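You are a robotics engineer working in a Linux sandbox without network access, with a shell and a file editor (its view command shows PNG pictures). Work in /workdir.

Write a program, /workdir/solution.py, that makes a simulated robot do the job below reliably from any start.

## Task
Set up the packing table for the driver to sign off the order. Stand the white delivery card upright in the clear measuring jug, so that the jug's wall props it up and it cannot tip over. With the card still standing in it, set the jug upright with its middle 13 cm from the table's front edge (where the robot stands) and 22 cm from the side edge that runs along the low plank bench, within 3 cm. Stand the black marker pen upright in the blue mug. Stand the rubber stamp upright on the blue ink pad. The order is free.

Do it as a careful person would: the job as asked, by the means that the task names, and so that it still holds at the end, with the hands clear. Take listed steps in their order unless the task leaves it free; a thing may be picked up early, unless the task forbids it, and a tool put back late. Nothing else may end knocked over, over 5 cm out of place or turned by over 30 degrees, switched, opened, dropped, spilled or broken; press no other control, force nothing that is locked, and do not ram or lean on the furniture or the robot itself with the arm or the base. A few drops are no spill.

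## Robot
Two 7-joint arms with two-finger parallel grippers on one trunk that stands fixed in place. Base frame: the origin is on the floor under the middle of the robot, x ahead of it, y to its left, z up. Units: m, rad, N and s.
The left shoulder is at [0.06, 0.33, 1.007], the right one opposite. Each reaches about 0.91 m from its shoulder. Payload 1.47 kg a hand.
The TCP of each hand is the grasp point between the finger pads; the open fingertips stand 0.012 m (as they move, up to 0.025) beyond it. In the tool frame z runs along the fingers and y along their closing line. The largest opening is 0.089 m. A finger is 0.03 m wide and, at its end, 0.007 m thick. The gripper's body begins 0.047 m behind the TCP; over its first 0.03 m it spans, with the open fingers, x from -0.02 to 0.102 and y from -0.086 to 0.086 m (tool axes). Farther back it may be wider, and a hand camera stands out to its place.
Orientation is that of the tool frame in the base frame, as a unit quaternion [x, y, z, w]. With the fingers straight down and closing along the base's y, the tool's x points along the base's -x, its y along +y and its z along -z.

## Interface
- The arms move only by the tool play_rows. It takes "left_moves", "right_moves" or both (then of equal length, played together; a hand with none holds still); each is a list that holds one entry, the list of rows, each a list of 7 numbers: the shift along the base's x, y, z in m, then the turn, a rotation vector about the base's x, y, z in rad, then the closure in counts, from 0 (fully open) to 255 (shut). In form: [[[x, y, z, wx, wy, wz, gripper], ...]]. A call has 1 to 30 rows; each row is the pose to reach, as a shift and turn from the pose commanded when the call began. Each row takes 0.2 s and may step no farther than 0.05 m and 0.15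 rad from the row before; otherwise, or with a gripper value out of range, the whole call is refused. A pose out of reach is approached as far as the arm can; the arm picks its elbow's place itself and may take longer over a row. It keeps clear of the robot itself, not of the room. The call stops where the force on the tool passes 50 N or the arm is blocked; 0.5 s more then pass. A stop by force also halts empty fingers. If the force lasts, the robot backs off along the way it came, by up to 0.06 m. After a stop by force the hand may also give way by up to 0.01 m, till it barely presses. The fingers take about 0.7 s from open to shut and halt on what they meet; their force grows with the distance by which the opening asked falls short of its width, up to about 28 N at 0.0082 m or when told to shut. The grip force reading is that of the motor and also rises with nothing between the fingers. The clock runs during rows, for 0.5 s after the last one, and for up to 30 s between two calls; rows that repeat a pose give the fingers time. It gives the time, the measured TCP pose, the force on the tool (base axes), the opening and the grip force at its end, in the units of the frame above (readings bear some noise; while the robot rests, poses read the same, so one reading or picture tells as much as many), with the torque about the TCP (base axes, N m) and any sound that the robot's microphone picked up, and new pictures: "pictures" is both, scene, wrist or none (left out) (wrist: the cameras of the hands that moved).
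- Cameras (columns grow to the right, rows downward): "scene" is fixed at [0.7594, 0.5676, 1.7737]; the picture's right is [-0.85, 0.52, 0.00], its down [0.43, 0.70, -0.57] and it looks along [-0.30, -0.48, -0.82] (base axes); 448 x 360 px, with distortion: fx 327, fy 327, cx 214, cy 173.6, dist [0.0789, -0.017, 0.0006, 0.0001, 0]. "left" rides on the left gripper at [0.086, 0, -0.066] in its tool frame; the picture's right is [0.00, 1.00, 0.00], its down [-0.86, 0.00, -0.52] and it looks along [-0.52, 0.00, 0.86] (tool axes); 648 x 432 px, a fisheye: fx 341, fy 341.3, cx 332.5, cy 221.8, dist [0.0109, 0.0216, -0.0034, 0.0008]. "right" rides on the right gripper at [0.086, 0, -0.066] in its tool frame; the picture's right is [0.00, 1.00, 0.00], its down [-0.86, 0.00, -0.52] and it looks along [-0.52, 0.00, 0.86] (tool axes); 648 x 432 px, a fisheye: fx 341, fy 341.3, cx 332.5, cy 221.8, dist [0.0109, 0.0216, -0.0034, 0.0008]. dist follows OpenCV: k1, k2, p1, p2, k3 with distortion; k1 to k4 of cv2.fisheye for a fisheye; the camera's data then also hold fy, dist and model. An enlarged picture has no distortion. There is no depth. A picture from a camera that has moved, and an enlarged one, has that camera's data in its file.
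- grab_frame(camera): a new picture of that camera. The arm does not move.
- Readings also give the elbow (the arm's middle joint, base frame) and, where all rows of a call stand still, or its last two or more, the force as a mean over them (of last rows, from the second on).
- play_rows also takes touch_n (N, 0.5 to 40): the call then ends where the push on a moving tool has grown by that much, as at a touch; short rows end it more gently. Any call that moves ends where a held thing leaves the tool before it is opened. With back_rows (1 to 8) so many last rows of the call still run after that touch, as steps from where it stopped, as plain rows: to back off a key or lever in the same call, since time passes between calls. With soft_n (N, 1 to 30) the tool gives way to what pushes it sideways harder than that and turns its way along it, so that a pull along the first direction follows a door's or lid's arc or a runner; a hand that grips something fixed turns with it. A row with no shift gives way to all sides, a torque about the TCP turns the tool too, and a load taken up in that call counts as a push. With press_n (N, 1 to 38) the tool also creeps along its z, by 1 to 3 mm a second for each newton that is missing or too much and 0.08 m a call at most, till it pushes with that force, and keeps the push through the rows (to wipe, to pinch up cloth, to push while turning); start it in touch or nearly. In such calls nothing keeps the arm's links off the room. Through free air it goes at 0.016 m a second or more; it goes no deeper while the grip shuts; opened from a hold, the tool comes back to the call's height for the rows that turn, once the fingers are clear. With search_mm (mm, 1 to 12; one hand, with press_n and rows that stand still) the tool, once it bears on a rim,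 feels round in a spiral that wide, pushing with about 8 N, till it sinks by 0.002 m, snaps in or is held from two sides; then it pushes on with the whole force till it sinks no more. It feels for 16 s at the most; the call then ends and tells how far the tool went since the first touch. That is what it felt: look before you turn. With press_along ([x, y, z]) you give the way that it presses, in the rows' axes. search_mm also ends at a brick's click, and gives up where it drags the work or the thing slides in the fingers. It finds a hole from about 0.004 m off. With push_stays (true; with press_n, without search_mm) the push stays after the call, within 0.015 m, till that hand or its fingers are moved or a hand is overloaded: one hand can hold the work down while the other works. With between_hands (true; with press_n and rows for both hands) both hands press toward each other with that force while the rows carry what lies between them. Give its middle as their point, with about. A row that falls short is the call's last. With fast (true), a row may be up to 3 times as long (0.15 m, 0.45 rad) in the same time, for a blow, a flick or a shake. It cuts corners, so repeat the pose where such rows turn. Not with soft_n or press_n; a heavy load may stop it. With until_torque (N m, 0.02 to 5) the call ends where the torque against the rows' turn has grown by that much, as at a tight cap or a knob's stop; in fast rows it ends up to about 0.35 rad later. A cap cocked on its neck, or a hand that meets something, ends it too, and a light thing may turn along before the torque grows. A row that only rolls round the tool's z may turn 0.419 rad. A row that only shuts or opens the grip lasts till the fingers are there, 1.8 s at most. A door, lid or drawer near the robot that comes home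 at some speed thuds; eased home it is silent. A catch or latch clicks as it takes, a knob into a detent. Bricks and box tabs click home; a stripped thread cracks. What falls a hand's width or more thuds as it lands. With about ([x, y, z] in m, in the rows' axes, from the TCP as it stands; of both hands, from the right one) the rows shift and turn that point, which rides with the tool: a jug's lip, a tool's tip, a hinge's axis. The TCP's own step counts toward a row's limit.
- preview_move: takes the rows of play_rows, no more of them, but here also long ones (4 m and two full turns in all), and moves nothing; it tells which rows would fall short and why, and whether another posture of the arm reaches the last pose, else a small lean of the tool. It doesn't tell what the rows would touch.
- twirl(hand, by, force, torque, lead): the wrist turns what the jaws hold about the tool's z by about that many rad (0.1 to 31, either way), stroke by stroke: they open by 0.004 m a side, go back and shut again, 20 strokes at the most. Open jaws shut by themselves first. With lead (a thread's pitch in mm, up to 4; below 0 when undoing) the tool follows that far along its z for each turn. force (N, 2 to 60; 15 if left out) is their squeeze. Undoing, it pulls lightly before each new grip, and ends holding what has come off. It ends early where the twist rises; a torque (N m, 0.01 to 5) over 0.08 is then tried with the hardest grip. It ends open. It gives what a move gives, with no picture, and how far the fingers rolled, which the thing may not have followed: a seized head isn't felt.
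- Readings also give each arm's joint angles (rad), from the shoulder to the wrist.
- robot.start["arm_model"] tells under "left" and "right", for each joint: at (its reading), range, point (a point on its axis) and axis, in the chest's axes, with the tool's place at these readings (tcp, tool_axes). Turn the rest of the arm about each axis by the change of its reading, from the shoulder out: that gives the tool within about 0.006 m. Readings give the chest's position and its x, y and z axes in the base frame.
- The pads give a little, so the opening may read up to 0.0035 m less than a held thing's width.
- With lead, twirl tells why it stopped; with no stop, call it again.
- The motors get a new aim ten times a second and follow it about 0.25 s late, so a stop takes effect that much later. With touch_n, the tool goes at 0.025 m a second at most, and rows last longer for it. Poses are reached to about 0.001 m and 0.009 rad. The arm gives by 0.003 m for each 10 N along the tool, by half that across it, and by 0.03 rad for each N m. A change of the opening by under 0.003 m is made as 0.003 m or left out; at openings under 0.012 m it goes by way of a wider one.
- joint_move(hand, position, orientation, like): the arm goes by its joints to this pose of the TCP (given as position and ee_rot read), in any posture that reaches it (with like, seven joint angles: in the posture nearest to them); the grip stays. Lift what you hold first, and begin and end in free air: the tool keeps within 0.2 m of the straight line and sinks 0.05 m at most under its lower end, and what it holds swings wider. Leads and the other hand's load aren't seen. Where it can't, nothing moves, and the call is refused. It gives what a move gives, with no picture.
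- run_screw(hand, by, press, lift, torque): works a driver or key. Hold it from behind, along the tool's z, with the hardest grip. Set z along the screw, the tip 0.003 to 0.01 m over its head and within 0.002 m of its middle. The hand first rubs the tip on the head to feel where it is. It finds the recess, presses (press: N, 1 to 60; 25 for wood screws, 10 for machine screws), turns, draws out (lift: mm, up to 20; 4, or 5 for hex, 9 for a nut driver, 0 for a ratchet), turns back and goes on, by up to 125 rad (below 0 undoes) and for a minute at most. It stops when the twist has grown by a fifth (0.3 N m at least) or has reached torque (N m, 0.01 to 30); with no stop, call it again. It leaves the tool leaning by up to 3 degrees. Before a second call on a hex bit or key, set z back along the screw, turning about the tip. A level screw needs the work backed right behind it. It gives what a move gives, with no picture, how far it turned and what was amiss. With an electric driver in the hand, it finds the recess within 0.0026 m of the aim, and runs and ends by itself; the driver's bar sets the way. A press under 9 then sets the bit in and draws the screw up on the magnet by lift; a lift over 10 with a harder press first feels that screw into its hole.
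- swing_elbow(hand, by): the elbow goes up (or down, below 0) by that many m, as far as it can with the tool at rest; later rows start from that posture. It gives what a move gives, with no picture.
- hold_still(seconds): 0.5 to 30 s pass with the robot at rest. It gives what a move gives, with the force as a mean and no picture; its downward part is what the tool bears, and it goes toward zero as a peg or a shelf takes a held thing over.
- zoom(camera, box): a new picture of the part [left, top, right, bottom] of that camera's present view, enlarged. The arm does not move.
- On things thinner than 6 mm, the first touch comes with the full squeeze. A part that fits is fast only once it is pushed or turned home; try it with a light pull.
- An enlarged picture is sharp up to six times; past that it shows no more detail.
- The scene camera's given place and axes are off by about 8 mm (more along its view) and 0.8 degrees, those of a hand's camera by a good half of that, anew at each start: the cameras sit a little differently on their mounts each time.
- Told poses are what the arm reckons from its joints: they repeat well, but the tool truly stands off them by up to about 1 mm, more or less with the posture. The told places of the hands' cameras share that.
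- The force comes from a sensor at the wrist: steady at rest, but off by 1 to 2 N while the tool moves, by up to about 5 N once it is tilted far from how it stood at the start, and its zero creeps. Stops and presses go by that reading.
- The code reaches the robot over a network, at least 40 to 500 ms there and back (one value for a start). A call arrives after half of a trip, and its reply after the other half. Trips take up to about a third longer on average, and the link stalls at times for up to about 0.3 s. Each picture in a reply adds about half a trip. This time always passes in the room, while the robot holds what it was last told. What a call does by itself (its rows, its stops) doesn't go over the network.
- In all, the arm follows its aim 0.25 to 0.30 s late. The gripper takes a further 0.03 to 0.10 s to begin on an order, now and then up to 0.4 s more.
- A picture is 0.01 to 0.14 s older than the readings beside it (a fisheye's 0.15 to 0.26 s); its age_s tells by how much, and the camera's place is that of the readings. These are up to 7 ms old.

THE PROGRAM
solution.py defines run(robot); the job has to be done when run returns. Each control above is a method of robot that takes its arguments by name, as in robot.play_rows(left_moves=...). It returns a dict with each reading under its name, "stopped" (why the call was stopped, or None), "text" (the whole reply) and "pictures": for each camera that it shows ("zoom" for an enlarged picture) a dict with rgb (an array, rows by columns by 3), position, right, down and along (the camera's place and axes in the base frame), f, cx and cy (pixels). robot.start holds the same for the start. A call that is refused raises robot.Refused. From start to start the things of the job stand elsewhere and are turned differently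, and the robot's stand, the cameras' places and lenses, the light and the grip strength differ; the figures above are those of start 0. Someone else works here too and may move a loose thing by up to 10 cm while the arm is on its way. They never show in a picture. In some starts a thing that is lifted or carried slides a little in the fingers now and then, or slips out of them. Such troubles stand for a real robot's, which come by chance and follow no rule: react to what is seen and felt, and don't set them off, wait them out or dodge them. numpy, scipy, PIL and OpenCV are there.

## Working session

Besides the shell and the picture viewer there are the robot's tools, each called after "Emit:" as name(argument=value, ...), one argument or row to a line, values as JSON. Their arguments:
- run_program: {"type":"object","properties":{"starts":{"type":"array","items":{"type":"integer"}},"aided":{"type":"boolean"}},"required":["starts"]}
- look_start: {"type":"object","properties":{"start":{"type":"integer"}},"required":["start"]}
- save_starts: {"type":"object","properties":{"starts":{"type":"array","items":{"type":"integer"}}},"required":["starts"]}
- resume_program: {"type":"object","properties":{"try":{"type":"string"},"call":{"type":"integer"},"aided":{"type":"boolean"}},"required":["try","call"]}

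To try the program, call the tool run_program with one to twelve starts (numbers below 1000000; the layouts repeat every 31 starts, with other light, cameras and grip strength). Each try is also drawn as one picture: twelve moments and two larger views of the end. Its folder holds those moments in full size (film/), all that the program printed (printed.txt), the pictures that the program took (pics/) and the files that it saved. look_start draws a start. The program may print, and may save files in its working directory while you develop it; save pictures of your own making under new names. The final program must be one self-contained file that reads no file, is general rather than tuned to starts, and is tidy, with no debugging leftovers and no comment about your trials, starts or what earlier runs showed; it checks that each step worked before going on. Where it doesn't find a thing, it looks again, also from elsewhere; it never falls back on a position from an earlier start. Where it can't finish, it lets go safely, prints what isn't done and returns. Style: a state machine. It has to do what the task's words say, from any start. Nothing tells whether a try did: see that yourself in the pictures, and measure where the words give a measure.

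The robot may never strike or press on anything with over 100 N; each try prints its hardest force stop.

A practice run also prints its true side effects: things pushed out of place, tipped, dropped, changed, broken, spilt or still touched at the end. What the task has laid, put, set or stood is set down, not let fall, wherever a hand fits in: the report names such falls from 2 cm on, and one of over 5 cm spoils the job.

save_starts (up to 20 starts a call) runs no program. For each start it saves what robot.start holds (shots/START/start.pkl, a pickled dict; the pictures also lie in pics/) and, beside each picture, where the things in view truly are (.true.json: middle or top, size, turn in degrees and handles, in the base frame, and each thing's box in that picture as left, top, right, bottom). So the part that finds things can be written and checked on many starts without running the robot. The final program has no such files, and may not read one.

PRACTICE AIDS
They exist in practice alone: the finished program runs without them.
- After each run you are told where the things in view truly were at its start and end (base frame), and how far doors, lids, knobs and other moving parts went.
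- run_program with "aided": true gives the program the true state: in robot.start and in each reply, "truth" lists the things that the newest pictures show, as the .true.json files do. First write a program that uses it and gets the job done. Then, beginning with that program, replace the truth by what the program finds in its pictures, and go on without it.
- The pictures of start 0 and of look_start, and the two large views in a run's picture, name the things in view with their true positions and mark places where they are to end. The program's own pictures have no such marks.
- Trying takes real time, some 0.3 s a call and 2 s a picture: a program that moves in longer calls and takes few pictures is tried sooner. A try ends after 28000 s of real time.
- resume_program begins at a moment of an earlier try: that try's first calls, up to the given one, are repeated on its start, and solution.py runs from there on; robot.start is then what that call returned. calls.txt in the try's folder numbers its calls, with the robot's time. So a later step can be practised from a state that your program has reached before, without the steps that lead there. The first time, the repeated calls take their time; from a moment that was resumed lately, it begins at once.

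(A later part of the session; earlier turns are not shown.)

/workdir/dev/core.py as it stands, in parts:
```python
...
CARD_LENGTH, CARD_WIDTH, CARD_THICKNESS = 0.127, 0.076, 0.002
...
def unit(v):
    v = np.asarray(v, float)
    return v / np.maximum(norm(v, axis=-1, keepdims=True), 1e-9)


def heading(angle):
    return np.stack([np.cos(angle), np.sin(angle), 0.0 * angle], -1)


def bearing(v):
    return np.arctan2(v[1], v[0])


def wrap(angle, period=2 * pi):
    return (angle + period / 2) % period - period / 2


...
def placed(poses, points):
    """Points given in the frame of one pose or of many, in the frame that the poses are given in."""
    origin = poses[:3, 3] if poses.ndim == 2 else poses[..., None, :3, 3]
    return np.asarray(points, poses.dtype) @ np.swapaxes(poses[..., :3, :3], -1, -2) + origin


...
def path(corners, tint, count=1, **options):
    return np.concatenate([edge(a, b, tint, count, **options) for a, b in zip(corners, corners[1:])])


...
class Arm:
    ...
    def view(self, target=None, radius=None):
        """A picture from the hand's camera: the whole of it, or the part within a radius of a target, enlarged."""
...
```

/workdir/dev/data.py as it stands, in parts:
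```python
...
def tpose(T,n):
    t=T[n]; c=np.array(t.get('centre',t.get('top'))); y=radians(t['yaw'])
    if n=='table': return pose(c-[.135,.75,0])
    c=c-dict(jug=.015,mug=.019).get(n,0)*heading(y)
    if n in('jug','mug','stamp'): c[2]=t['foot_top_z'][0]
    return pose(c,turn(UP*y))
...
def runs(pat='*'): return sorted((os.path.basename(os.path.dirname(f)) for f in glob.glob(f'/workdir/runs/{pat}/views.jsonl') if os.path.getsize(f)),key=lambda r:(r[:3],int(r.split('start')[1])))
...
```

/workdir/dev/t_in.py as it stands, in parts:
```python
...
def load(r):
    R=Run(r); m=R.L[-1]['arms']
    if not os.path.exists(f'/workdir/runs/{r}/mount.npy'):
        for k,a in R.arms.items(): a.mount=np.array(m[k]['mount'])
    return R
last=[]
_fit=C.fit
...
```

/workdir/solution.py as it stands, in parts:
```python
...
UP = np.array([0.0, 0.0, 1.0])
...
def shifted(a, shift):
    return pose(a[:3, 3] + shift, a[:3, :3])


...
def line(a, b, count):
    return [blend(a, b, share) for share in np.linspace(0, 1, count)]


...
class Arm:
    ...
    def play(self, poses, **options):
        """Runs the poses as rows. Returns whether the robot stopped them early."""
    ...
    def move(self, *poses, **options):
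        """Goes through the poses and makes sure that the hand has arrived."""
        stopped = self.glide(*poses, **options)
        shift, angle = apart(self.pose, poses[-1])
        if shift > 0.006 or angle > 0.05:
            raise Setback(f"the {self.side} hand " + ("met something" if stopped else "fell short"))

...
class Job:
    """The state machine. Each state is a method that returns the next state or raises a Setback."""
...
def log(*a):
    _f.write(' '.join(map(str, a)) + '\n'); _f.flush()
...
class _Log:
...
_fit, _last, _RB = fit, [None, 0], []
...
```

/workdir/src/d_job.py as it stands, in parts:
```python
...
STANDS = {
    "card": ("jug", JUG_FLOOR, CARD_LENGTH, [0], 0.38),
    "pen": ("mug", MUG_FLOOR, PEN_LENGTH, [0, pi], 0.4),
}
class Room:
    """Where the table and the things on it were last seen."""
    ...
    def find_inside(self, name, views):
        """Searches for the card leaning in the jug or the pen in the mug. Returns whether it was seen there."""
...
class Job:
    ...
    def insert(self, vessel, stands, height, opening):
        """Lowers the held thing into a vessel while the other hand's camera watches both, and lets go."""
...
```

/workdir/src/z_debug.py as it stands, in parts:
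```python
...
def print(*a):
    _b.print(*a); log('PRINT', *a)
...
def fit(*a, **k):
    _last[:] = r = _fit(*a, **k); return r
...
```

```bash
cd /workdir && cat runs/021_start28/log.txt | cut -c1-200 | sed -n 120,175p; grep -n "inside card" runs/021_start28/log.txt
```

```text
72 213.4 r [0.4064, 0.0221, 1.0331] w 0.0888 F [-0.1, 0.4, -0.1] check/holds/look_down/face/travel/move  
73 PIC check/holds
   see find_inside card True s 0.56 err [-2  0  1] yaw 0 up 0.29 0s
74 218.0 r [0.5495, -0.0609, 1.0657] w 0.0888 F [0.1, 0.5, 0.2] pick_jug/locate/seek/<genexpr>/look_down/face/travel/move  
75 PIC pick_jug/locate/seek/<genexpr>
   see find jug True s 0.83 err [ 0 -1  1] yaw 0 up 1.00 0s
   plan pick_jug 58 of 130 slack 0.81 gap 0.063 cost 0.03
76 222.6 r [0.5959, -0.1575, 0.9971] w 0.0548 F [-0.1, 0.1, 0.1] pick_jug/take/travel/move  
77 226.4 r [0.5965, -0.1285, 0.9454] w 0.0548 F [-0.1, 0.2, 0.1] pick_jug/take/move  
78 PIC pick_jug/take
   see find_near jug True s 0.81 err [ 0 -1  1] yaw 0 up 1.00 0s
79 228.7 r [0.5964, -0.1286, 0.9449] w 0.0221 F [-0.1, 0.6, 0.2] pick_jug/take/grip  
80 230.8 r [0.5966, -0.1287, 0.9574] w 0.0221 F [-0.1, 0.2, -1.4] set_jug/put/move  
      * card [0.609, -0.05, 0.898] 123.0 74 [0.836, 0.959]
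      * jug [0.596, -0.049, 0.905] -90.0 0 [0.832, 0.978]
81 235.8 r [0.5796, -0.5193, 0.9587] w 0.0221 F [-0.2, 0.4, -1.6] set_jug/put/travel/move  
      * card [0.585, -0.432, 0.887] 142.0 62 [0.828, 0.945]
      * jug [0.58, -0.442, 0.902] -90.0 4 [0.824, 0.98]
82 PIC set_jug/put
   see find_load jug True s 0.84 err [ 0 -1  1] yaw 0 up 1.00 0s
83 238.6 r [0.5799, -0.5212, 0.9568] w 0.0221 F [0.0, 0.3, -1.5] set_jug/put/set_down  
      * card [0.585, -0.43, 0.889] 138.0 60 [0.833, 0.945]
      * jug [0.58, -0.44, 0.904] -90.0 1 [0.83, 0.978]
84 240.8 r [0.5801, -0.5214, 0.9467] w 0.0221 F [-0.2, 0.2, -1.2] set_jug/put/set_down/lower stopped in row 7 (right hand): the force on the tool changed by as much as was asked; the commanded pose no
      * card [0.585, -0.43, 0.879] 139.0 60 [0.824, 0.935]
      * jug [0.58, -0.441, 0.894] -90.0 1 [0.82, 0.967]
85 242.2 r [0.5802, -0.5214, 0.9464] w 0.0551 F [0.0, 0.4, 0.1] set_jug/put/let_go/grip  
      * card [0.586, -0.431, 0.878] 138.0 59 [0.823, 0.933]
      * jug [0.581, -0.441, 0.892] -90.0 0 [0.82, 0.965]
86 244.7 r [0.5794, -0.5594, 1.0051] w 0.0551 F [0.1, 0.5, 0.1] set_jug/put/withdraw  
87 249.5 r [0.5281, -0.4163, 1.068] w 0.0888 F [0.0, -0.1, 0.2] check/holds/locate/seek/<genexpr>/look_down/face/travel/move  
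88 PIC check/holds/locate/seek/<genexpr>
   see find jug True s 0.80 err [-1 -2  1] yaw -1 up 1.00 0s
89 253.3 r [0.3298, -0.4309, 1.1463] w 0.0888 F [0.2, 0.2, 0.2] pick_stamp/locate/seek/<genexpr>/work_with/park/travel/move  
90 256.7 l [0.5629, 0.3234, 1.0192] w 0.0888 F [0.0, -0.4, -0.2] pick_stamp/locate/seek/<genexpr>/look_down/face/travel/move  
91 PIC pick_stamp/locate/seek/<genexpr>
   see find pad True s 0.99 err [-1 -1  0] yaw -0 up 1.00 0s
92 260.0 l [0.4249, 0.2471, 1.0054] w 0.0888 F [0.1, -0.2, -0.1] pick_stamp/locate/seek/<genexpr>/look_down/face/travel/move  
93 PIC pick_stamp/locate/seek/<genexpr>
   see find stamp True s 0.77 err [ 0 -2  0] yaw 0 up 1.00 0s
   plan pick_stamp 0 of 72 slack 0.84 gap 0.042 cost 0.01
94 264.2 l [0.479, 0.2359, 0.9465] w 0.0548 F [0.0, 0.0, -0.2] pick_stamp/take/travel/move  
95 268.0 l [0.4782, 0.237, 0.886] w 0.0548 F [-0.1, -0.1, 0.1] pick_stamp/take/move  
96 PIC pick_stamp/take
   see find_near stamp True s 0.81 err [ 0 -1  0] yaw -1 up 1.00 0s
97 270.8 l [0.4783, 0.237, 0.8862] w 0.0314 F [0.1, -0.2, 0.1] pick_stamp/take/grip  
98 272.9 l [0.4787, 0.2367, 0.8983] w 0.0314 F [-0.1, 0.1, -0.5] set_stamp/put/move  
      * stamp [0.478, 0.237, 0.871] 128.0 0 [0.832, 0.91]
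99 276.3 l [0.6128, 0.3211, 0.9136] w 0.0314 F [0.1, -0.1, -0.7] set_stamp/put/travel/move  
      * stamp [0.612, 0.321, 0.886] 122.0 0 [0.847, 0.925]
100 PIC set_stamp/put
   see find_near pad True s 0.86 err [0 0 0] yaw -0 up 1.00 0s
   see find_load stamp True s 0.74 err [ 0 -5  0] yaw 1 up 0.98 0s
101 279.8 l [0.6135, 0.3331, 0.911] w 0.0314 F [0.0, -0.1, -0.5] set_stamp/put/set_down  
      * stamp [0.613, 0.327, 0.884] 122.0 13 [0.839, 0.93]
102 281.8 l [0.6137, 0.3331, 0.9054] w 0.0314 F [0.1, -0.1, -0.4] set_stamp/put/set_down/lower stopped in row 5 (left hand): the force on the tool changed by as much as was asked; the commanded pose n
122:   see find_inside card True s 0.56 err [-2  0  1] yaw 0 up 0.29 0s
255:   see find_inside card True s 0.79 err [-1 -1  1] yaw 1 up 0.53 0s
```

View /workdir/runs/021_start28/film.png

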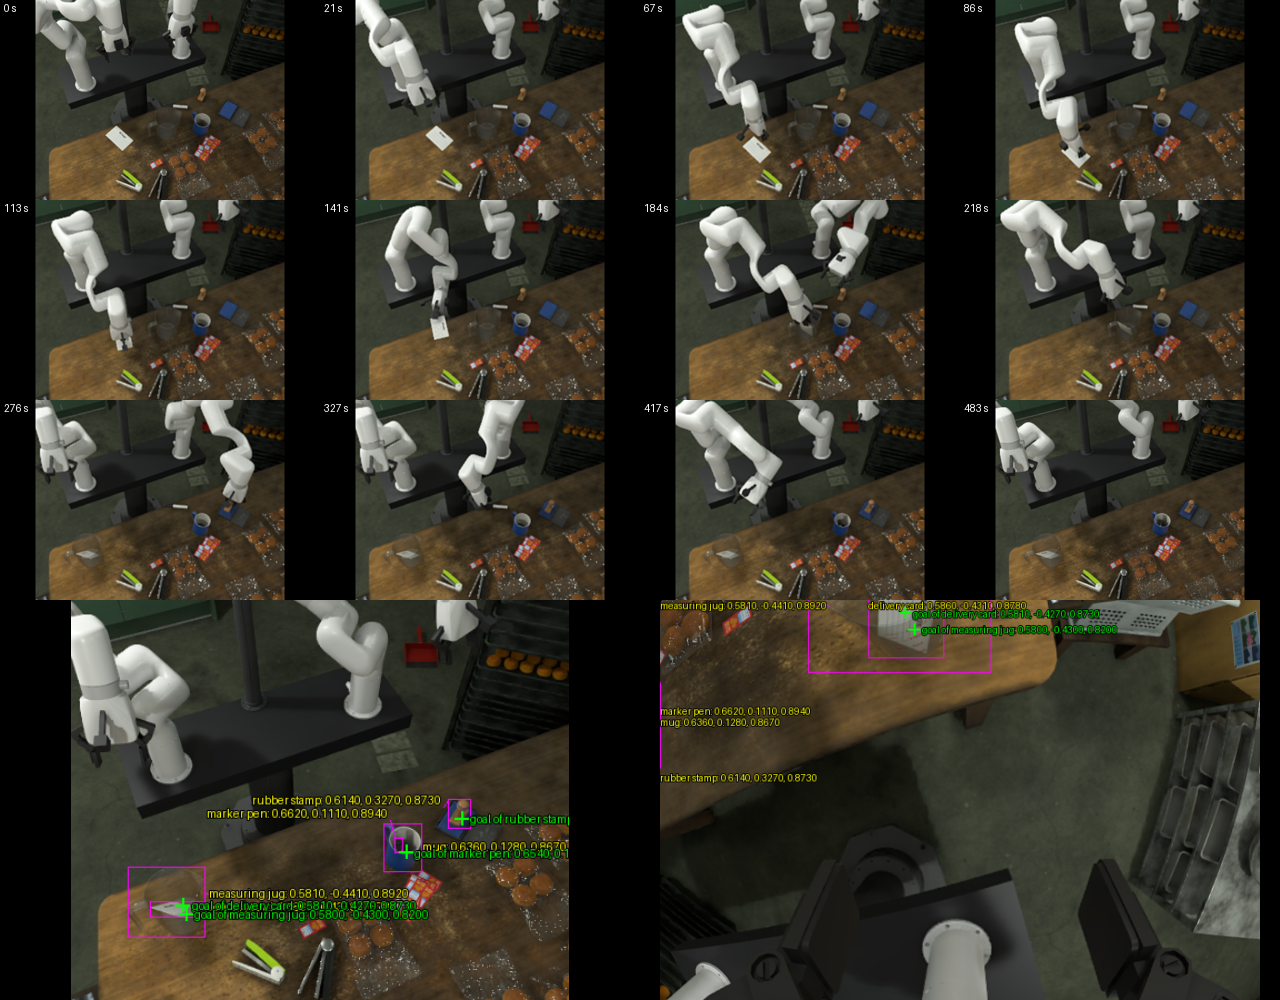

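```bash
cd /workdir && ls start0/pics; cat start0/pics/000_scene.json | head -c 1500; echo; ls shots/0/pics; cat shots/0/pics/*scene*.true.json | head -c 2500; echo; grep -h "^END" runs/*/log.txt | sed -E "s/.*'card': \(([^)]*)\).*/\1/" | tail -50
```

```text
000_left.json
000_left.png
000_right.json
000_right.png
000_scene.json
000_scene.png
{"position": [0.7594, 0.5676, 1.7737], "right": [-0.8534, 0.5212, 0.0], "down": [0.4293, 0.7029, -0.5672], "along": [-0.2956, -0.484, -0.8236], "f": 327.0, "cx": 214.0, "cy": 173.6, "fy": 327.0, "dist": [0.0789, -0.017, 0.0006, 0.0001, 0], "model": "radial", "age_s": 0.071}
000_left.json
000_left.png
000_left.true.json
000_right.json
000_right.png
000_right.true.json
000_scene.json
000_scene.png
000_scene.true.json
{"time_s": 0.0, "things": [{"name": "delivery card", "centre": [0.561, -0.269, 0.821], "size": [0.127, 0.076, 0.002], "yaw": -22.0, "tilt": 0, "foot_top_z": [0.82, 0.822], "box": [123, 131, 157, 150]}, {"name": "measuring jug", "centre": [0.577, -0.121, 0.892], "size": [0.173, 0.12, 0.145], "yaw": -90.0, "tilt": 0, "foot_top_z": [0.82, 0.965], "handles": [[0.577, -0.201, 0.9]], "box": [129, 129, 170, 184]}, {"name": "packing table front", "top": [0.585, 0.15, 0.82], "size": [1.2, 0.23], "yaw": -90.0}, {"name": "marker pen", "centre": [0.5, 0.1, 0.829], "size": [0.135, 0.02, 0.018], "yaw": -90.0, "tilt": 0, "foot_top_z": [0.82, 0.838], "box": [192, 188, 216, 223]}, {"name": "mug", "centre": [0.613, 0.236, 0.867], "size": [0.116, 0.078, 0.095], "yaw": 177.0, "tilt": 0, "foot_top_z": [0.82, 0.915], "handles": [[0.56, 0.238, 0.875]], "box": [172, 235, 212, 273]}, {"name": "rubber stamp", "centre": [0.494, 0.211, 0.859], "size": [0.062, 0.032, 0.078], "yaw": 151.0, "tilt": 0, "foot_top_z": [0.82, 0.898], "handles": [[0.494, 0.211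, 0.881]], "box": [214, 218, 235, 236]}, {"name": "ink pad", "top": [0.619, 0.429, 0.834], "size": [0.096, 0.058], "yaw": -171.0}]}
[0.648, -0.342, 0.885], -44.0, 75
[0.593, -0.447, 0.885], 117.0, 76
[0.596, -0.345, 0.885], -50.0, 75
[0.678, -0.449, 0.885], 82.0, 75
[0.6, -0.342, 0.885], -44.0, 76
[0.641, -0.397, 0.885], -67.0, 75
[0.643, -0.395, 0.885], 122.0, 75
[0.685, -0.443, 0.884], 98.0, 71
[0.642, -0.394, 0.885], 122.0, 74
[0.329, -0.429, 1.08], -14.0, 90
[0.591, -0.393, 0.885], -61.0, 75
[0.563, -0.214, 0.821], -177.0, 0
[0.563, -0.288, 0.821], 37.0, 0
[0.682, -0.344, 0.821], 79.0, 0
[0.63, -0.309, 0.821], -100.0, 0
[0.563, -0.214, 0.821], -177.0, 0
[0.596, -0.225, 0.821], -104.0, 0
[0.63, -0.309, 0.821], -100.0, 0
[0.645, -0.392, 0.885], -49.0, 73
[0.68, -0.443, 0.884], 82.0, 72
[0.642, -0.444, 0.885], 112.0, 75
[0.688, -0.401, 0.886], 104.0, 76
[0.687, -0.396, 0.885], 105.0, 74
[0.64, -0.393, 0.885], -65.0, 76
[0.689, -0.351, 0.886], -75.0, 77
[0.586, -0.431, 0.878], 138.0, 59
```

View /workdir/start0/pics/000_scene.png

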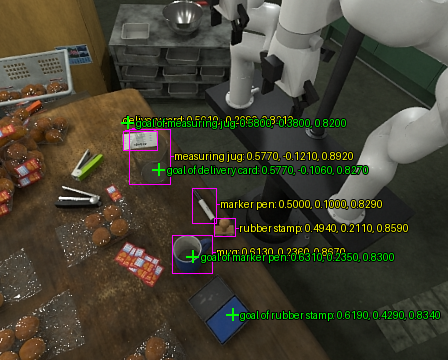

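```bash
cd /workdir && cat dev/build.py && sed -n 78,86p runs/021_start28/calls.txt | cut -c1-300
cat > dev/h_carry.py <<'EOF'

def run(robot):
    rb = _Log(robot); _RB.append(rb); job = rb.job = Job(rb)
    arm = job.right; arm.opening = 0.0
    LIFT, SPEED, PARTS = @ARGS@
    p0 = arm.pose
    if LIFT: arm.move(shifted(p0, UP * LIFT), speed=.2)
    p1 = arm.pose; p2 = shifted(p1, [-.017, -.39, .002])
    for q in line(p1, p2, PARTS + 1)[1:]:
        arm.move(q, speed=SPEED)
    arm.play([arm.pose] * 5)
    log('END', {n: (t.get('centre', t.get('top')), t.get('yaw'), t.get('tilt'), t.get('foot_top_z')) for n, t in rb.T.items() if n in ('card', 'jug')})
EOF
cat > dev/h.sh <<'EOF'
#!/bin/bash
# h.sh harness "args"
cd /workdir; python3 dev/build.py debug >/dev/null; sed "s/@ARGS@/$2/" dev/$1 >> solution.py
EOF
chmod +x dev/h.sh; dev/h.sh h_carry.py "0, .6, 1"; tail -12 solution.py
```

```text
import sys
mode=sys.argv[1]
s=''.join(open(f'/workdir/src/{p}.py').read() for p in ('a_base','b_vision','c_arm','d_job'))
open('/workdir/dev/core.py','w').write(s)
if mode!='final': s+=f"\nUSE_TRUTH = {mode=='truth'}\n"+open('/workdir/src/z_debug.py').read()
open('/workdir/solution.py','w').write(s)
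compile(s,'solution.py','exec')
78 226.7 s grab_frame
79 228.7 s play_rows
80 230.8 s play_rows
81 235.8 s play_rows
82 236.2 s grab_frame
83 238.6 s play_rows
84 240.8 s play_rows
85 242.2 s play_rows
86 244.7 s play_rows

def run(robot):
    rb = _Log(robot); _RB.append(rb); job = rb.job = Job(rb)
    arm = job.right; arm.opening = 0.0
    LIFT, SPEED, PARTS = 0, .6, 1
    p0 = arm.pose
    if LIFT: arm.move(shifted(p0, UP * LIFT), speed=.2)
    p1 = arm.pose; p2 = shifted(p1, [-.017, -.39, .002])
    for q in line(p1, p2, PARTS + 1)[1:]:
        arm.move(q, speed=SPEED)
    arm.play([arm.pose] * 5)
    log('END', {n: (t.get('centre', t.get('top')), t.get('yaw'), t.get('tilt'), t.get('foot_top_z')) for n, t in rb.T.items() if n in ('card', 'jug')})
```

Emit:
resume_program(
  try="021_start28",
  call=80,
  aided=true,
)

```text
start 28: the program ran to its end; ended at 238 s after 2 calls; force stops 0; side effects: jug is still touched; picture: runs/022_start28/film.png
truly, at the start (base frame, m): delivery card middle [0.533, -0.269, 0.821], turned 23.0 degrees; measuring jug middle [0.596, -0.049, 0.892], turned -90.0 degrees; packing table front top [0.585, 0.1, 0.82], turned -90.0 degrees; marker pen middle [0.481, 0.08, 0.829], turned -119.0 degrees; mug middle [0.636, 0.128, 0.867], turned -173.0 degrees; rubber stamp middle [0.479, 0.238, 0.859], turned 128.0 degrees; ink pad top [0.614, 0.323, 0.834], turned -58.0 degrees
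truly, at the end (base frame, m): delivery card middle [0.584, -0.432, 0.887], turned 140.0 degrees; measuring jug middle [0.579, -0.441, 0.902], turned -90.0 degrees; packing table front top [0.585, 0.1, 0.82], turned -90.0 degrees; marker pen middle [0.481, 0.08, 0.829], turned -119.0 degrees; mug middle [0.636, 0.128, 0.867], turned -173.0 degrees; rubber stamp middle [0.479, 0.238, 0.859], turned 128.0 degrees; ink pad top [0.614, 0.323, 0.834], turned -58.0 degrees; labelled bun bag middle [0.838, -0.522, 0.856], turned -120.0 degrees; green stapler magazine middle [0.765, -0.3, 0.834], turned to 14.0 degrees (shut 14.0, open 0.0); green stapler cover middle [0.756, -0.281, 0.833], turned to 4.5 degrees (shut 4.0, open 125.0); green stapler middle [0.774, -0.303, 0.834], turned -136.0 degrees; foil wrapper middle [0.668, -0.714, 0.708], its own corners [[0.619, -0.687, 0.7], [0.629, -0.753, 0.7], [0.717, -0.735, 0.701], [0.709, -0.677, 0.7]], 90% lying open; labelled bun bag middle [0.939, -0.455, 0.948], turned 5.0 degrees; labelled bun bag middle [0.928, -0.587, 0.864], turned 126.0 degrees; labelled bun bag middle [0.931, -0.378, 0.907], turned 7.0 degrees; labelled bun bag middle [0.943, -0.404, 0.851], turned 3.0 degrees
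truly, parts that move: green stapler cover turns from 4 (shut) to 125 (open) degrees: 4.5 at the start, 4.5 to 4.5 on the way, 4.5 at the end; green stapler magazine turns from 14 (shut) to 0 (open) degrees: 14 at the start, 14 to 14 on the way, 14 at the end; black stapler magazine turns from 14 (shut) to 0 (open) degrees: 14 at the start, 14 to 14 on the way, 14 at the end; staple drawer slides from 0 (shut) to 300 (open) mm: 0 at the start, 0 to 0 on the way, 0 at the end; black stapler cover turns from 4 (shut) to 125 (open) degrees: 4.5 at the start, 4.5 to 4.5 on the way, 4.5 at the end; label drawer slides from 0 (shut) to 300 (open) mm: 0 at the start, 0 to 0 on the way, 0 at the end
```

```bash
cd /workdir && cut -c1-200 runs/022_start28/log.txt; dev/h.sh h_carry.py "0.016, .6, 1"
```

```text
1 235.7 r [0.5793, -0.5187, 0.9585] w 0.0221 F [0.1, 0.2, -1.6] move  
      * card [0.584, -0.432, 0.887] 140.0 61 [0.829, 0.944]
      * jug [0.579, -0.441, 0.902] -90.0 3 [0.824, 0.979]
2 237.6 r [0.5794, -0.5186, 0.959] w 0.0221 F [0.0, 0.4, -1.4]   
END {'card': ([0.584, -0.432, 0.887], 140.0, 61, [0.829, 0.945]), 'jug': ([0.579, -0.441, 0.902], -90.0, 3, [0.825, 0.98])}
```

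Emit:
resume_program(
  try="021_start28",
  call=80,
  aided=true,
)

```text
start 28: the program ran to its end; ended at 240 s after 3 calls; force stops 0; side effects: jug is still touched; picture: runs/023_start28/film.png
truly, at the start (base frame, m): delivery card middle [0.533, -0.269, 0.821], turned 23.0 degrees; measuring jug middle [0.596, -0.049, 0.892], turned -90.0 degrees; packing table front top [0.585, 0.1, 0.82], turned -90.0 degrees; marker pen middle [0.481, 0.08, 0.829], turned -119.0 degrees; mug middle [0.636, 0.128, 0.867], turned -173.0 degrees; rubber stamp middle [0.479, 0.238, 0.859], turned 128.0 degrees; ink pad top [0.614, 0.323, 0.834], turned -58.0 degrees
truly, at the end (base frame, m): delivery card middle [0.593, -0.439, 0.915], turned 127.0 degrees; measuring jug middle [0.58, -0.439, 0.923], turned -90.0 degrees; packing table front top [0.585, 0.1, 0.82], turned -90.0 degrees; marker pen middle [0.481, 0.08, 0.829], turned -119.0 degrees; mug middle [0.636, 0.128, 0.867], turned -173.0 degrees; rubber stamp middle [0.479, 0.238, 0.859], turned 128.0 degrees; ink pad top [0.614, 0.323, 0.834], turned -58.0 degrees; labelled bun bag middle [0.838, -0.522, 0.856], turned -120.0 degrees; green stapler magazine middle [0.765, -0.3, 0.834], turned to 14.0 degrees (shut 14.0, open 0.0); green stapler cover middle [0.756, -0.281, 0.833], turned to 4.5 degrees (shut 4.0, open 125.0); green stapler middle [0.774, -0.303, 0.834], turned -136.0 degrees; foil wrapper middle [0.668, -0.714, 0.708], its own corners [[0.619, -0.687, 0.7], [0.629, -0.753, 0.7], [0.717, -0.735, 0.701], [0.709, -0.677, 0.7]], 90% lying open; labelled bun bag middle [0.939, -0.455, 0.948], turned 5.0 degrees; labelled bun bag middle [0.928, -0.587, 0.864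], turned 126.0 degrees; labelled bun bag middle [0.931, -0.378, 0.907], turned 7.0 degrees; labelled bun bag middle [0.943, -0.404, 0.851], turned 3.0 degrees
truly, parts that move: staple drawer slides from 0 (shut) to 300 (open) mm: 0 at the start, 0 to 0 on the way, 0 at the end; green stapler cover turns from 4 (shut) to 125 (open) degrees: 4.5 at the start, 4.5 to 4.5 on the way, 4.5 at the end; green stapler magazine turns from 14 (shut) to 0 (open) degrees: 14 at the start, 14 to 14 on the way, 14 at the end; black stapler magazine turns from 14 (shut) to 0 (open) degrees: 14 at the start, 14 to 14 on the way, 14 at the end
```

```bash
cd /workdir && cut -c1-200 runs/023_start28/log.txt; dev/h.sh h_carry.py "0, .3, 1"
```

```text
1 232.9 r [0.5962, -0.128, 0.9728] w 0.0221 F [0.0, 0.4, -1.6] move  
      * card [0.609, -0.05, 0.913] 123.0 74 [0.852, 0.974]
      * jug [0.596, -0.048, 0.921] -90.0 0 [0.848, 0.993]
2 237.7 r [0.5799, -0.5186, 0.9746] w 0.0221 F [0.1, 0.5, -1.7] move  
      * card [0.592, -0.44, 0.915] 124.0 74 [0.854, 0.976]
      * jug [0.58, -0.439, 0.923] -90.0 0 [0.85, 0.995]
3 239.6 r [0.5799, -0.5186, 0.9747] w 0.0221 F [0.1, 0.4, -1.6]   
      * card [0.593, -0.439, 0.915] 126.0 73 [0.854, 0.976]
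END {'card': ([0.593, -0.439, 0.915], 126.0, 73, [0.854, 0.976]), 'jug': ([0.58, -0.439, 0.923], -90.0, 0, [0.85, 0.996])}
```

Emit:
resume_program(
  try="021_start28",
  call=80,
  aided=true,
)

```text
start 28: the program ran to its end; ended at 242 s after 3 calls; force stops 0; side effects: jug is still touched; delivery card does not stay where it was left; picture: runs/024_start28/film.png
truly, at the start (base frame, m): delivery card middle [0.533, -0.269, 0.821], turned 23.0 degrees; measuring jug middle [0.596, -0.049, 0.892], turned -90.0 degrees; packing table front top [0.585, 0.1, 0.82], turned -90.0 degrees; marker pen middle [0.481, 0.08, 0.829], turned -119.0 degrees; mug middle [0.636, 0.128, 0.867], turned -173.0 degrees; rubber stamp middle [0.479, 0.238, 0.859], turned 128.0 degrees; ink pad top [0.614, 0.323, 0.834], turned -58.0 degrees
truly, at the end (base frame, m): delivery card middle [0.592, -0.441, 0.894], turned 133.0 degrees; measuring jug middle [0.579, -0.44, 0.902], turned -90.0 degrees; packing table front top [0.585, 0.1, 0.82], turned -90.0 degrees; marker pen middle [0.481, 0.08, 0.829], turned -119.0 degrees; mug middle [0.636, 0.128, 0.867], turned -173.0 degrees; rubber stamp middle [0.479, 0.238, 0.859], turned 128.0 degrees; ink pad top [0.614, 0.323, 0.834], turned -58.0 degrees; labelled bun bag middle [0.838, -0.522, 0.856], turned -120.0 degrees; green stapler magazine middle [0.765, -0.3, 0.834], turned to 14.0 degrees (shut 14.0, open 0.0); green stapler cover middle [0.756, -0.281, 0.833], turned to 4.5 degrees (shut 4.0, open 125.0); green stapler middle [0.774, -0.303, 0.834], turned -136.0 degrees; foil wrapper middle [0.668, -0.714, 0.708], its own corners [[0.619, -0.687, 0.7], [0.629, -0.753, 0.7], [0.717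, -0.735, 0.701], [0.709, -0.677, 0.7]], 90% lying open; labelled bun bag middle [0.939, -0.455, 0.948], turned 5.0 degrees; labelled bun bag middle [0.928, -0.587, 0.864], turned 126.0 degrees; labelled bun bag middle [0.931, -0.378, 0.907], turned 7.0 degrees; labelled bun bag middle [0.943, -0.404, 0.851], turned 3.0 degrees
truly, parts that move: staple drawer slides from 0 (shut) to 300 (open) mm: 0 at the start, 0 to 0 on the way, 0 at the end; green stapler cover turns from 4 (shut) to 125 (open) degrees: 4.5 at the start, 4.5 to 4.5 on the way, 4.5 at the end; green stapler magazine turns from 14 (shut) to 0 (open) degrees: 14 at the start, 14 to 14 on the way, 14 at the end; black stapler magazine turns from 14 (shut) to 0 (open) degrees: 14 at the start, 14 to 14 on the way, 14 at the end
```

```bash
cd /workdir && cut -c1-200 runs/024_start28/log.txt
```

```text
1 237.7 r [0.5806, -0.4933, 0.9593] w 0.0221 F [0.2, 0.4, -1.2] move  
      * card [0.593, -0.416, 0.896] 131.0 75 [0.833, 0.958]
      * jug [0.58, -0.415, 0.903] -90.0 3 [0.827, 0.98]
2 239.5 r [0.5792, -0.5187, 0.9581] w 0.0221 F [0.0, 0.4, -1.4] move  
      * card [0.592, -0.441, 0.894] 132.0 75 [0.831, 0.957]
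      * jug [0.579, -0.44, 0.902] -90.0 3 [0.825, 0.979]
3 241.4 r [0.5792, -0.5186, 0.9582] w 0.0221 F [-0.2, 0.5, -1.2]   
END {'card': ([0.592, -0.441, 0.894], 133.0, 75, [0.831, 0.957]), 'jug': ([0.579, -0.44, 0.902], -90.0, 3, [0.825, 0.979])}
```

```bash
cd /workdir && cat dev/t_in.py dev/data.py dev/ed.py; cat dev/fake.py | head -90
```

```text
import sys,time; sys.path.insert(0,'/workdir/dev')
from data import *
def load(r):
    R=Run(r); m=R.L[-1]['arms']
    if not os.path.exists(f'/workdir/runs/{r}/mount.npy'):
        for k,a in R.arms.items(): a.mount=np.array(m[k]['mount'])
    return R
last=[]
_fit=C.fit
def spy(*a,**k):
    r=_fit(*a,**k); last[:]=r; return r
C.fit=spy
if __name__=='__main__':
  ims=[]
  for r in runs(sys.argv[1]):
    R=load(r); room=Room(); room.table=R.table; o={}
    for d in R.L:
        T=d['truth']
        for n in ('card','pen'):
            ve=STANDS[n][0]; V=tpose(T,ve); v=None
            if any(a['load'] for a in d['arms'].values()): continue
            v=R.view(d); s=placed(inv(v.pose),V[:3,3]+.07*UP)
            if s[2]<.85*norm(s) or 'sweep' in d['ctx']: continue
            px=pixels(v.lens,s); H,W=v.levels[0].shape[:2]
            if not(.3*W<px[0]<.7*W and .3*H<px[1]<.7*H): continue
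            inside=T[n]['centre'][2]>.86; room.things[ve]=V; room.find_inside(n,[v])
            o.setdefault((n,inside),[]).append('%.2f'%last[1]+('(%.0f)'%(1e3*norm(last[0][:3,3]-T[n]['centre'])) if inside else ''))
            if n=='pen' and (inside and last[1]<.62 or not inside and last[1]>.36): ims.append(crop(v,[('mug',V),('pen',last[0],(0,0,255))],300))
    print(r,{k[0]+str(int(k[1])):' '.join(x) for k,x in sorted(o.items())},flush=True)
  sheet(ims[:12],4)
import json,glob,cv2,numpy as np,os
def pic(f):
    d=json.load(open(f[:-4]+'.json')); d['rgb']=cv2.imread(f)[...,::-1].copy(); return d
def listing(r):
    r=f'/workdir/runs/{r}'; fs=sorted(f for f in glob.glob(r+'/pics/*.png') if not os.path.basename(f).startswith('000_'))
    L=[json.loads(l) for l in open(r+'/views.jsonl')]
    for d,f in zip(L,fs): d['file']=f
    return L
import core as C
from core import *
np.set_printoptions(precision=4,suppress=True,linewidth=200)
def tpose(T,n):
    t=T[n]; c=np.array(t.get('centre',t.get('top'))); y=radians(t['yaw'])
    if n=='table': return pose(c-[.135,.75,0])
    c=c-dict(jug=.015,mug=.019).get(n,0)*heading(y)
    if n in('jug','mug','stamp'): c[2]=t['foot_top_z'][0]
    return pose(c,turn(UP*y))
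class A: pass
class Run:
    def __init__(s,r):
        s.name=r; s.L=listing(r); s.arms={}
        for k in('left','right'): a=s.arms[k]=A(); a.mount=np.eye(4); a.side=k
        s.arms['left'].other=s.arms['right']; s.arms['right'].other=s.arms['left']
        s.table=tpose(s.L[0]['truth'],'table')
        f=f'/workdir/runs/{r}/mount.npy'
        if os.path.exists(f): s.arms['left'].mount,s.arms['right'].mount=np.load(f)
    def start(s):
        V=[]; P={k:pic(f'/workdir/runs/{s.name}/pics/000_{k}.png') for k in s.arms}
        for k,a in s.arms.items():
            p=P[k]; a.width=OPEN; a.pose=pose(p['position'],np.column_stack([p['right'],p['down'],p['along']]))@inv(pose(CAMERA_PLACE,turn([0,-CAMERA_PITCH,0])@turn(UP*pi/2)))
        return [View(P[k],a) for k,a in s.arms.items()]
    def view(s,d):
        for k,a in s.arms.items():
            x=d['arms'][k]; a.pose=np.array(x['pose']); a.width=x['width']; a.load=x['load']; a.hold=None if x['hold'] is None else np.array(x['hold'])
        return View(pic(d['file']),s.arms[d['side']])
    def where(s,ctx): return [d for d in s.L if d['ctx']==ctx]
    def sweep(s): return [s.view(d) for d in s.L[:6]]
def runs(pat='*'): return sorted((os.path.basename(os.path.dirname(f)) for f in glob.glob(f'/workdir/runs/{pat}/views.jsonl') if os.path.getsize(f)),key=lambda r:(r[:3],int(r.split('start')[1])))
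def show(v,gain=1.0):
    im=(np.exp(v.levels[0][...,:3])-10); im=im*gain*(.55+.45*v.levels[0][...,3:]); return np.ascontiguousarray((255*np.clip(im/255,0,1)**.7).astype(np.uint8)[...,::-1])
def draw(im,v,name,P,col=(0,255,0),k=1.0,o=(0,0)):
    E=C.OUTLINES[name]; L=inv(v.pose)@P; pts=placed(L,E['point']); s=unit(np.cross(pts@L[:3,:3],E['along'])); f=(s*E['outward']).sum(1); s=np.where(f[:,None]<0,-s,s)@L[:3,:3].T
    px=(pixels(v.lens,pts+s*E['radius'][:,None])+.5-o)*k-.5
    for p,ok in zip(px,np.abs(f)>=E['corner']):
        if ok and np.abs(p).max()<1e4: cv2.circle(im,tuple((p*16).astype(int)),20,col,-1,cv2.LINE_AA,4)
def crop(v,items,size=440,gain=1.3,margin=25):
    n,P=items[0][:2]; px=pixels(v.lens,placed(inv(v.pose)@P,C.OUTLINES[n]['point'])); H,W=v.levels[0].shape[:2]
    px=np.clip(px,0,[W,H]); r=C.OUTLINES[n]['radius'].max()*v.lens['f']/norm(v.pose[:3,3]-P[:3,3])
    c=(px.min(0)+px.max(0))/2; h=np.ptp(px,axis=0).max()/2+margin+r*.7; o=np.round(c-h); k=size/(2*h)
    im=cv2.warpAffine(show(v,gain),np.array([[k,0,(.5-o[0])*k-.5],[0,k,(.5-o[1])*k-.5]]),(size,size),flags=cv2.INTER_CUBIC)
    for it in items: draw(im,v,it[0],it[1],it[2] if len(it)>2 else (0,255,0),k,o)
    return im
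def sheet(ims,cols,out='/workdir/view/a.png'):
    ims=list(ims)+[ims[0]*0]*(-len(ims)%cols)
    cv2.imwrite(out,np.vstack([np.hstack(ims[i:i+cols]) for i in range(0,len(ims),cols)]))
def sub(f, pairs):
    f='/workdir/src/'+f+'.py'; s=open(f).read()
    for a,b in pairs:
        assert s.count(a)==1,(f,a,s.count(a))
        s=s.replace(a,b)
    open(f,'w').write(s)
def between(f,a,b):
    s=open('/workdir/src/'+f+'.py').read(); i=s.index(a); return s[i:s.index(b,i)]
"""kinematic stand-in: checks planners on the saved layouts, optionally with random displacement"""
import sys,json,pickle,time,io,contextlib
sys.path.insert(0,'/workdir/dev')
import core as C
from core import *
N={'delivery card':'card','measuring jug':'jug','marker pen':'pen','mug':'mug','rubber stamp':'stamp','ink pad':'pad','packing table front':'table'}
def truth_pose(T,n):
    t=T[n]; c=np.array(t.get('centre',t.get('top'))); y=radians(t['yaw'])
    if n=='table': return pose(c-[.135,.75,0])
    c=c-dict(jug=.015,mug=.019).get(n,0)*heading(y)
    if n in('jug','mug','stamp'): c[2]=t['foot_top_z'][0]
    return pose(c,turn(UP*y))
def load(k):
    st=pickle.load(open(f'/workdir/shots/{k}/start.pkl','rb')); T={}
    import glob
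    for f in glob.glob(f'/workdir/shots/{k}/**/*.true.json',recursive=True):
        d=json.load(open(f)); d=d if isinstance(d,list) else d.get('things',d.get('truth'))
        for t in d:
            n=N.get(t['name'])
            if n and not(n=='pad' and 'centre' in t): T[n]=t
    return st,{n:truth_pose(T,n) for n in T}
import os; LIE=int(os.environ.get('LIE',0))
PATH={}
class R:
    class Refused(Exception): pass
def sim(k,jig=0,seed=0,verbose=False):
    st,W=load(k); rb=R(); rb.start=st; job=Job(rb); out=[]; rng=np.random.default_rng(seed*100+k)
    room=Room(); room.table=W['table']
    if jig:
        for n in PRISMS:
            if rng.random()<.6: continue
            for _ in range(50):
                a=rng.uniform(0,2*pi); P=shifted(W[n],jig*heading(a)); room.things={m:W[m] for m in PRISMS if m!=n}
                pts=np.vstack([np.array([*e,0])+ring(r,0) for s,t,r,h in PRISMS[n] for e in (s,t)]); pts=placed(P,pts); pts[:,2]=.821
                sp=room.spot(pts)
                if room.things_gap(pts[None])[0]>-.013+.02*0 and min(room.things_gap(np.array([pts]))[0],1)>0.0 and sp[:,0].min()>0.005 and sp[:,0].max()<.3: W[n]=P; break
    for arm in(job.left,job.right):
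        def play(poses,arm=arm,**o):
            poses=list(poses); arm.pose=poses[-1]
            if arm.load in('card','pen'):
                for p in poses: PATH.setdefault(arm.load,[]).append(room.spot((p@arm.hold)[:3,3]))
            if arm.opening==0 and not arm.load: arm.width=np.mean(GRIP_WIDTHS[job.task])
            elif arm.opening: arm.width=arm.opening
            if o.get('press_n'): arm.pressed=True
            return False
        def lower(d,f=2,arm=arm): arm.pose=shifted(arm.pose,-UP*(.012 if arm.load else .008)); return True
        arm.play,arm.lower,arm.view=play,lower,(lambda *a,**k:None); arm.pressed=False
    def cur(n):
        if job.right.pressed: job.right.pressed=False; W['card']=job.room.things['card']
        return W[n]
    lg=job.let_go
    def let_go(arm,o):
        n=arm.load; lg(arm,o); old=W[n]; W[n]=job.room.things[n]
        if n=='jug' and 'card' in job.done: W['card']=W[n]@inv(old)@W['card']
    job.let_go=let_go
    rm=job.room; C.View=lambda *a:None; C.calibrate=lambda *a:None
    def ft(v): rm.table=W['table'].copy(); return True
    def fd(n,*a): rm.things[n]=cur(n); return True
    rm.find_table=ft; rm.find=rm.find_inside=fd; rm.find_near=lambda *a:True
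    for arm in(job.left,job.right): arm.find_load=lambda v:True
    if LIE:
        a=rng.uniform(0,2*pi); W['stamp']=planar(*W['stamp'][:2,3],a)@pose(UP*.82)@RESTS['stamp'][LIE]
    bp=C.best_plan
    def best(slack,gap,cost,*a,**kw):
        i=bp(slack,gap,cost,*a,**kw); c=sys._getframe(1).f_code.co_name
        if i is None: out.append('%s:NONE(%.2f,%.3f)'%(c,slack.max(),np.where(slack>.1,gap,-1).max()))
        elif verbose or gap[i]<.0055 and c not in('travel',) or slack[i]<.2: out.append('%s(%.2f,%.3f)'%(c,slack[i],gap[i]))
        return i
    C.best_plan=best; buf=io.StringIO()
    try:
        with contextlib.redirect_stdout(buf): job.run()
    finally: C.best_plan=bp
    if os.environ.get('PATHS'):
        for n,p in PATH.items():
            p=np.array(p); hi=p[p[:,2]>.05]; out.append('%s x0 %.2f minx %.2f minx_high %.2f maxx %.2f maxz %.2f n%d'%(n,p[0,0],p[:,0].min(),hi[:,0].min(),p[:,0].max(),p[:,2].max(),len(p)))
    PATH.clear()
    msgs=list(dict.fromkeys(buf.getvalue().strip().split('\n')))
    print(k,len(job.done),' '.join(dict.fromkeys(out)),'|',' ; '.join(msgs),flush=True)
if __name__=='__main__':
    jig=float(sys.argv[1]); seed=int(sys.argv[2])
    for k in (map(int,sys.argv[3:]) if len(sys.argv)>3 else range(31)): sim(k,jig,seed)
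```

```bash
cd /workdir && cat > dev/t_top.py <<'EOF'
import sys; sys.path.insert(0,'/workdir/dev')
from t_in import *
SP=[np.roll(np.eye(3),a,1) for a in range(3)]
for r in runs(sys.argv[1]):
    R=load(r); room=Room(); room.table=R.table; L=R.L; i=0
    while i<len(L)-2:
        if all(d['ctx'].endswith('holds') for d in L[i:i+3]):
            d=L[i]; T=d['truth']; V=[R.view(x) for x in L[i:i+3]]; i+=3
            J=np.array(d['things']['jug']); s=placed(inv(V[0].pose),J[:3,3])
            if s[2]<.95*norm(s): continue
            room.things['jug']=J
            room.find_inside('card',V); P=last[0]; s0=last[1]
            c=T['card']; y,t=radians(c['yaw']),radians(c['tilt']); ax=heading(y)*np.cos(t); ax=ax*np.sign(ax@(np.array(c['centre'])-tpose(T,'jug')[:3,3]))+UP*np.sin(t)
            top=c['centre']+ax*CARD_LENGTH/2; dirn=unit(ax*[1,1,0]); o=[]
            Q,s1=_fit('card',V,[P],.003,SP) if 0 else C.fit('card',V,[P],.003,SP)
            for X,s in((P,s0),(Q,s1)):
                e=placed(X,[CARD_LENGTH/2,0,0])-top; o.append('s %.2f out %.1f z %.1f lean %.0f az %.0f'%(s,1e3*e@dirn,1e3*e[2],np.degrees(np.arccos(X[2,0])),np.degrees(wrap(bearing(X[:3,0])-bearing(dirn)))))
            print(r,90-c['tilt'],' | '.join(o),'chord %.1f'%(1e3*(top-tpose(T,'jug')[:3,3])@dirn),flush=True)
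        else: i+=1
EOF
export OMP_NUM_THREADS=1; python3 dev/t_top.py '021*'
```

```text
021_start21 14 s 0.63 out -0.9 z 1.4 lean 12 az 1 | s 0.77 out 0.7 z -0.2 lean 14 az 0 chord 40.6
021_start21 17 s 0.81 out -0.8 z 0.5 lean 17 az 1 | s 0.88 out 0.1 z -2.5 lean 17 az 1 chord 40.9
021_start22 17 s 0.55 out 0.7 z 2.6 lean 17 az 1 | s 0.57 out 0.8 z 1.7 lean 17 az 4 chord 39.8
021_start22 18 s 0.51 out 0.6 z 2.9 lean 17 az 1 | s 0.55 out 1.0 z 1.3 lean 18 az 3 chord 40.3
021_start23 15 s 0.52 out -0.6 z -0.0 lean 17 az -0 | s 0.78 out -1.4 z -1.4 lean 15 az -1 chord 40.6
021_start23 15 s 0.63 out 0.5 z -0.0 lean 17 az 0 | s 0.83 out 0.4 z -1.8 lean 16 az -0 chord 40.5
021_start24 14 s 0.58 out -3.7 z 2.4 lean 12 az -0 | s 0.77 out -0.0 z 0.1 lean 14 az -0 chord 40.9
021_start24 14 s 0.52 out -1.1 z 2.4 lean 12 az 1 | s 0.73 out 0.4 z -0.6 lean 14 az -0 chord 40.6
021_start25 16 s 0.79 out 0.6 z 0.3 lean 17 az 1 | s 0.82 out 0.8 z -0.5 lean 17 az 0 chord 40.0
021_start25 16 s 0.59 out 0.1 z 0.3 lean 17 az 1 | s 0.78 out -0.2 z -2.5 lean 17 az -0 chord 40.7
021_start26 15 s 0.43 out -1.4 z 2.4 lean 12 az -0 | s 0.61 out -0.8 z 0.9 lean 15 az 1 chord 41.9
021_start26 14 s 0.61 out 2.0 z -0.6 lean 17 az 2 | s 0.84 out 1.5 z -0.4 lean 15 az 2 chord 39.9
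021_start27 13 s 0.57 out -0.7 z 1.1 lean 12 az -0 | s 0.72 out 1.1 z -1.4 lean 13 az -1 chord 40.4
021_start27 13 s 0.46 out -2.1 z 1.1 lean 12 az 0 | s 0.65 out -0.4 z -2.2 lean 13 az -0 chord 40.6
021_start28 15 s 0.56 out 1.1 z 0.3 lean 17 az 0 | s 0.66 out 0.7 z -0.1 lean 16 az -0 chord 36.9
021_start28 31 s 0.79 out 1.1 z 0.4 lean 32 az 1 | s 0.84 out 1.4 z -2.1 lean 32 az 0 chord 39.8
```

```bash
cd /workdir && cat > dev/t_neg.py <<'EOF'
import sys; sys.path.insert(0,'/workdir/dev')
from t_in import *
SP=[np.roll(np.eye(3),a,1) for a in range(3)]
o={}
for r in sum((runs(a) for a in sys.argv[1:]),[]):
    R=load(r); room=Room(); room.table=R.table; L=R.L; i=0
    while i<len(L)-2:
        if all(d['ctx'].endswith('holds') for d in L[i:i+3]):
            d=L[i]; T=d['truth']; V=[R.view(x) for x in L[i:i+3]]; i+=3
            for n in('card','pen'):
                ve=STANDS[n][0]
                if ve not in d['things']: continue
                J=np.array(d['things'][ve]); s=placed(inv(V[0].pose),J[:3,3]+.06*UP)
                if s[2]<.98*norm(s): continue
                room.things[ve]=J
                room.find_inside(n,V); P=last[0]; s0=last[1]
                Q,s1=C.fit(n,V,[P],.003,SP)
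                o.setdefault((n,T[n]['centre'][2]>.86),[]).append('%.2f>%.2f'%(s0,s1))
        else: i+=1
for k in sorted(o): print(k,' '.join(sorted(o[k])))
EOF
export OMP_NUM_THREADS=1; python3 dev/t_neg.py '019*' '020*' '021*'
```

```text
('card', False) 0.16>0.21 0.16>0.24 0.17>0.18 0.17>0.20 0.18>0.19 0.19>0.23 0.21>0.24
('card', True) 0.43>0.61 0.46>0.65 0.51>0.55 0.52>0.73 0.52>0.78 0.55>0.57 0.56>0.66 0.57>0.72 0.58>0.77 0.59>0.78 0.61>0.84 0.63>0.77 0.63>0.83 0.79>0.82 0.79>0.84 0.81>0.88
('pen', False) 0.26>0.28 0.26>0.28 0.26>0.28 0.27>0.32 0.29>0.32 0.30>0.29
('pen', True) 0.44>0.48 0.45>0.48 0.62>0.66 0.63>0.69 0.63>0.70 0.64>0.69 0.65>0.66 0.65>0.69 0.66>0.60 0.66>0.68 0.67>0.67 0.67>0.67 0.67>0.69 0.67>0.69 0.68>0.75 0.69>0.75
```

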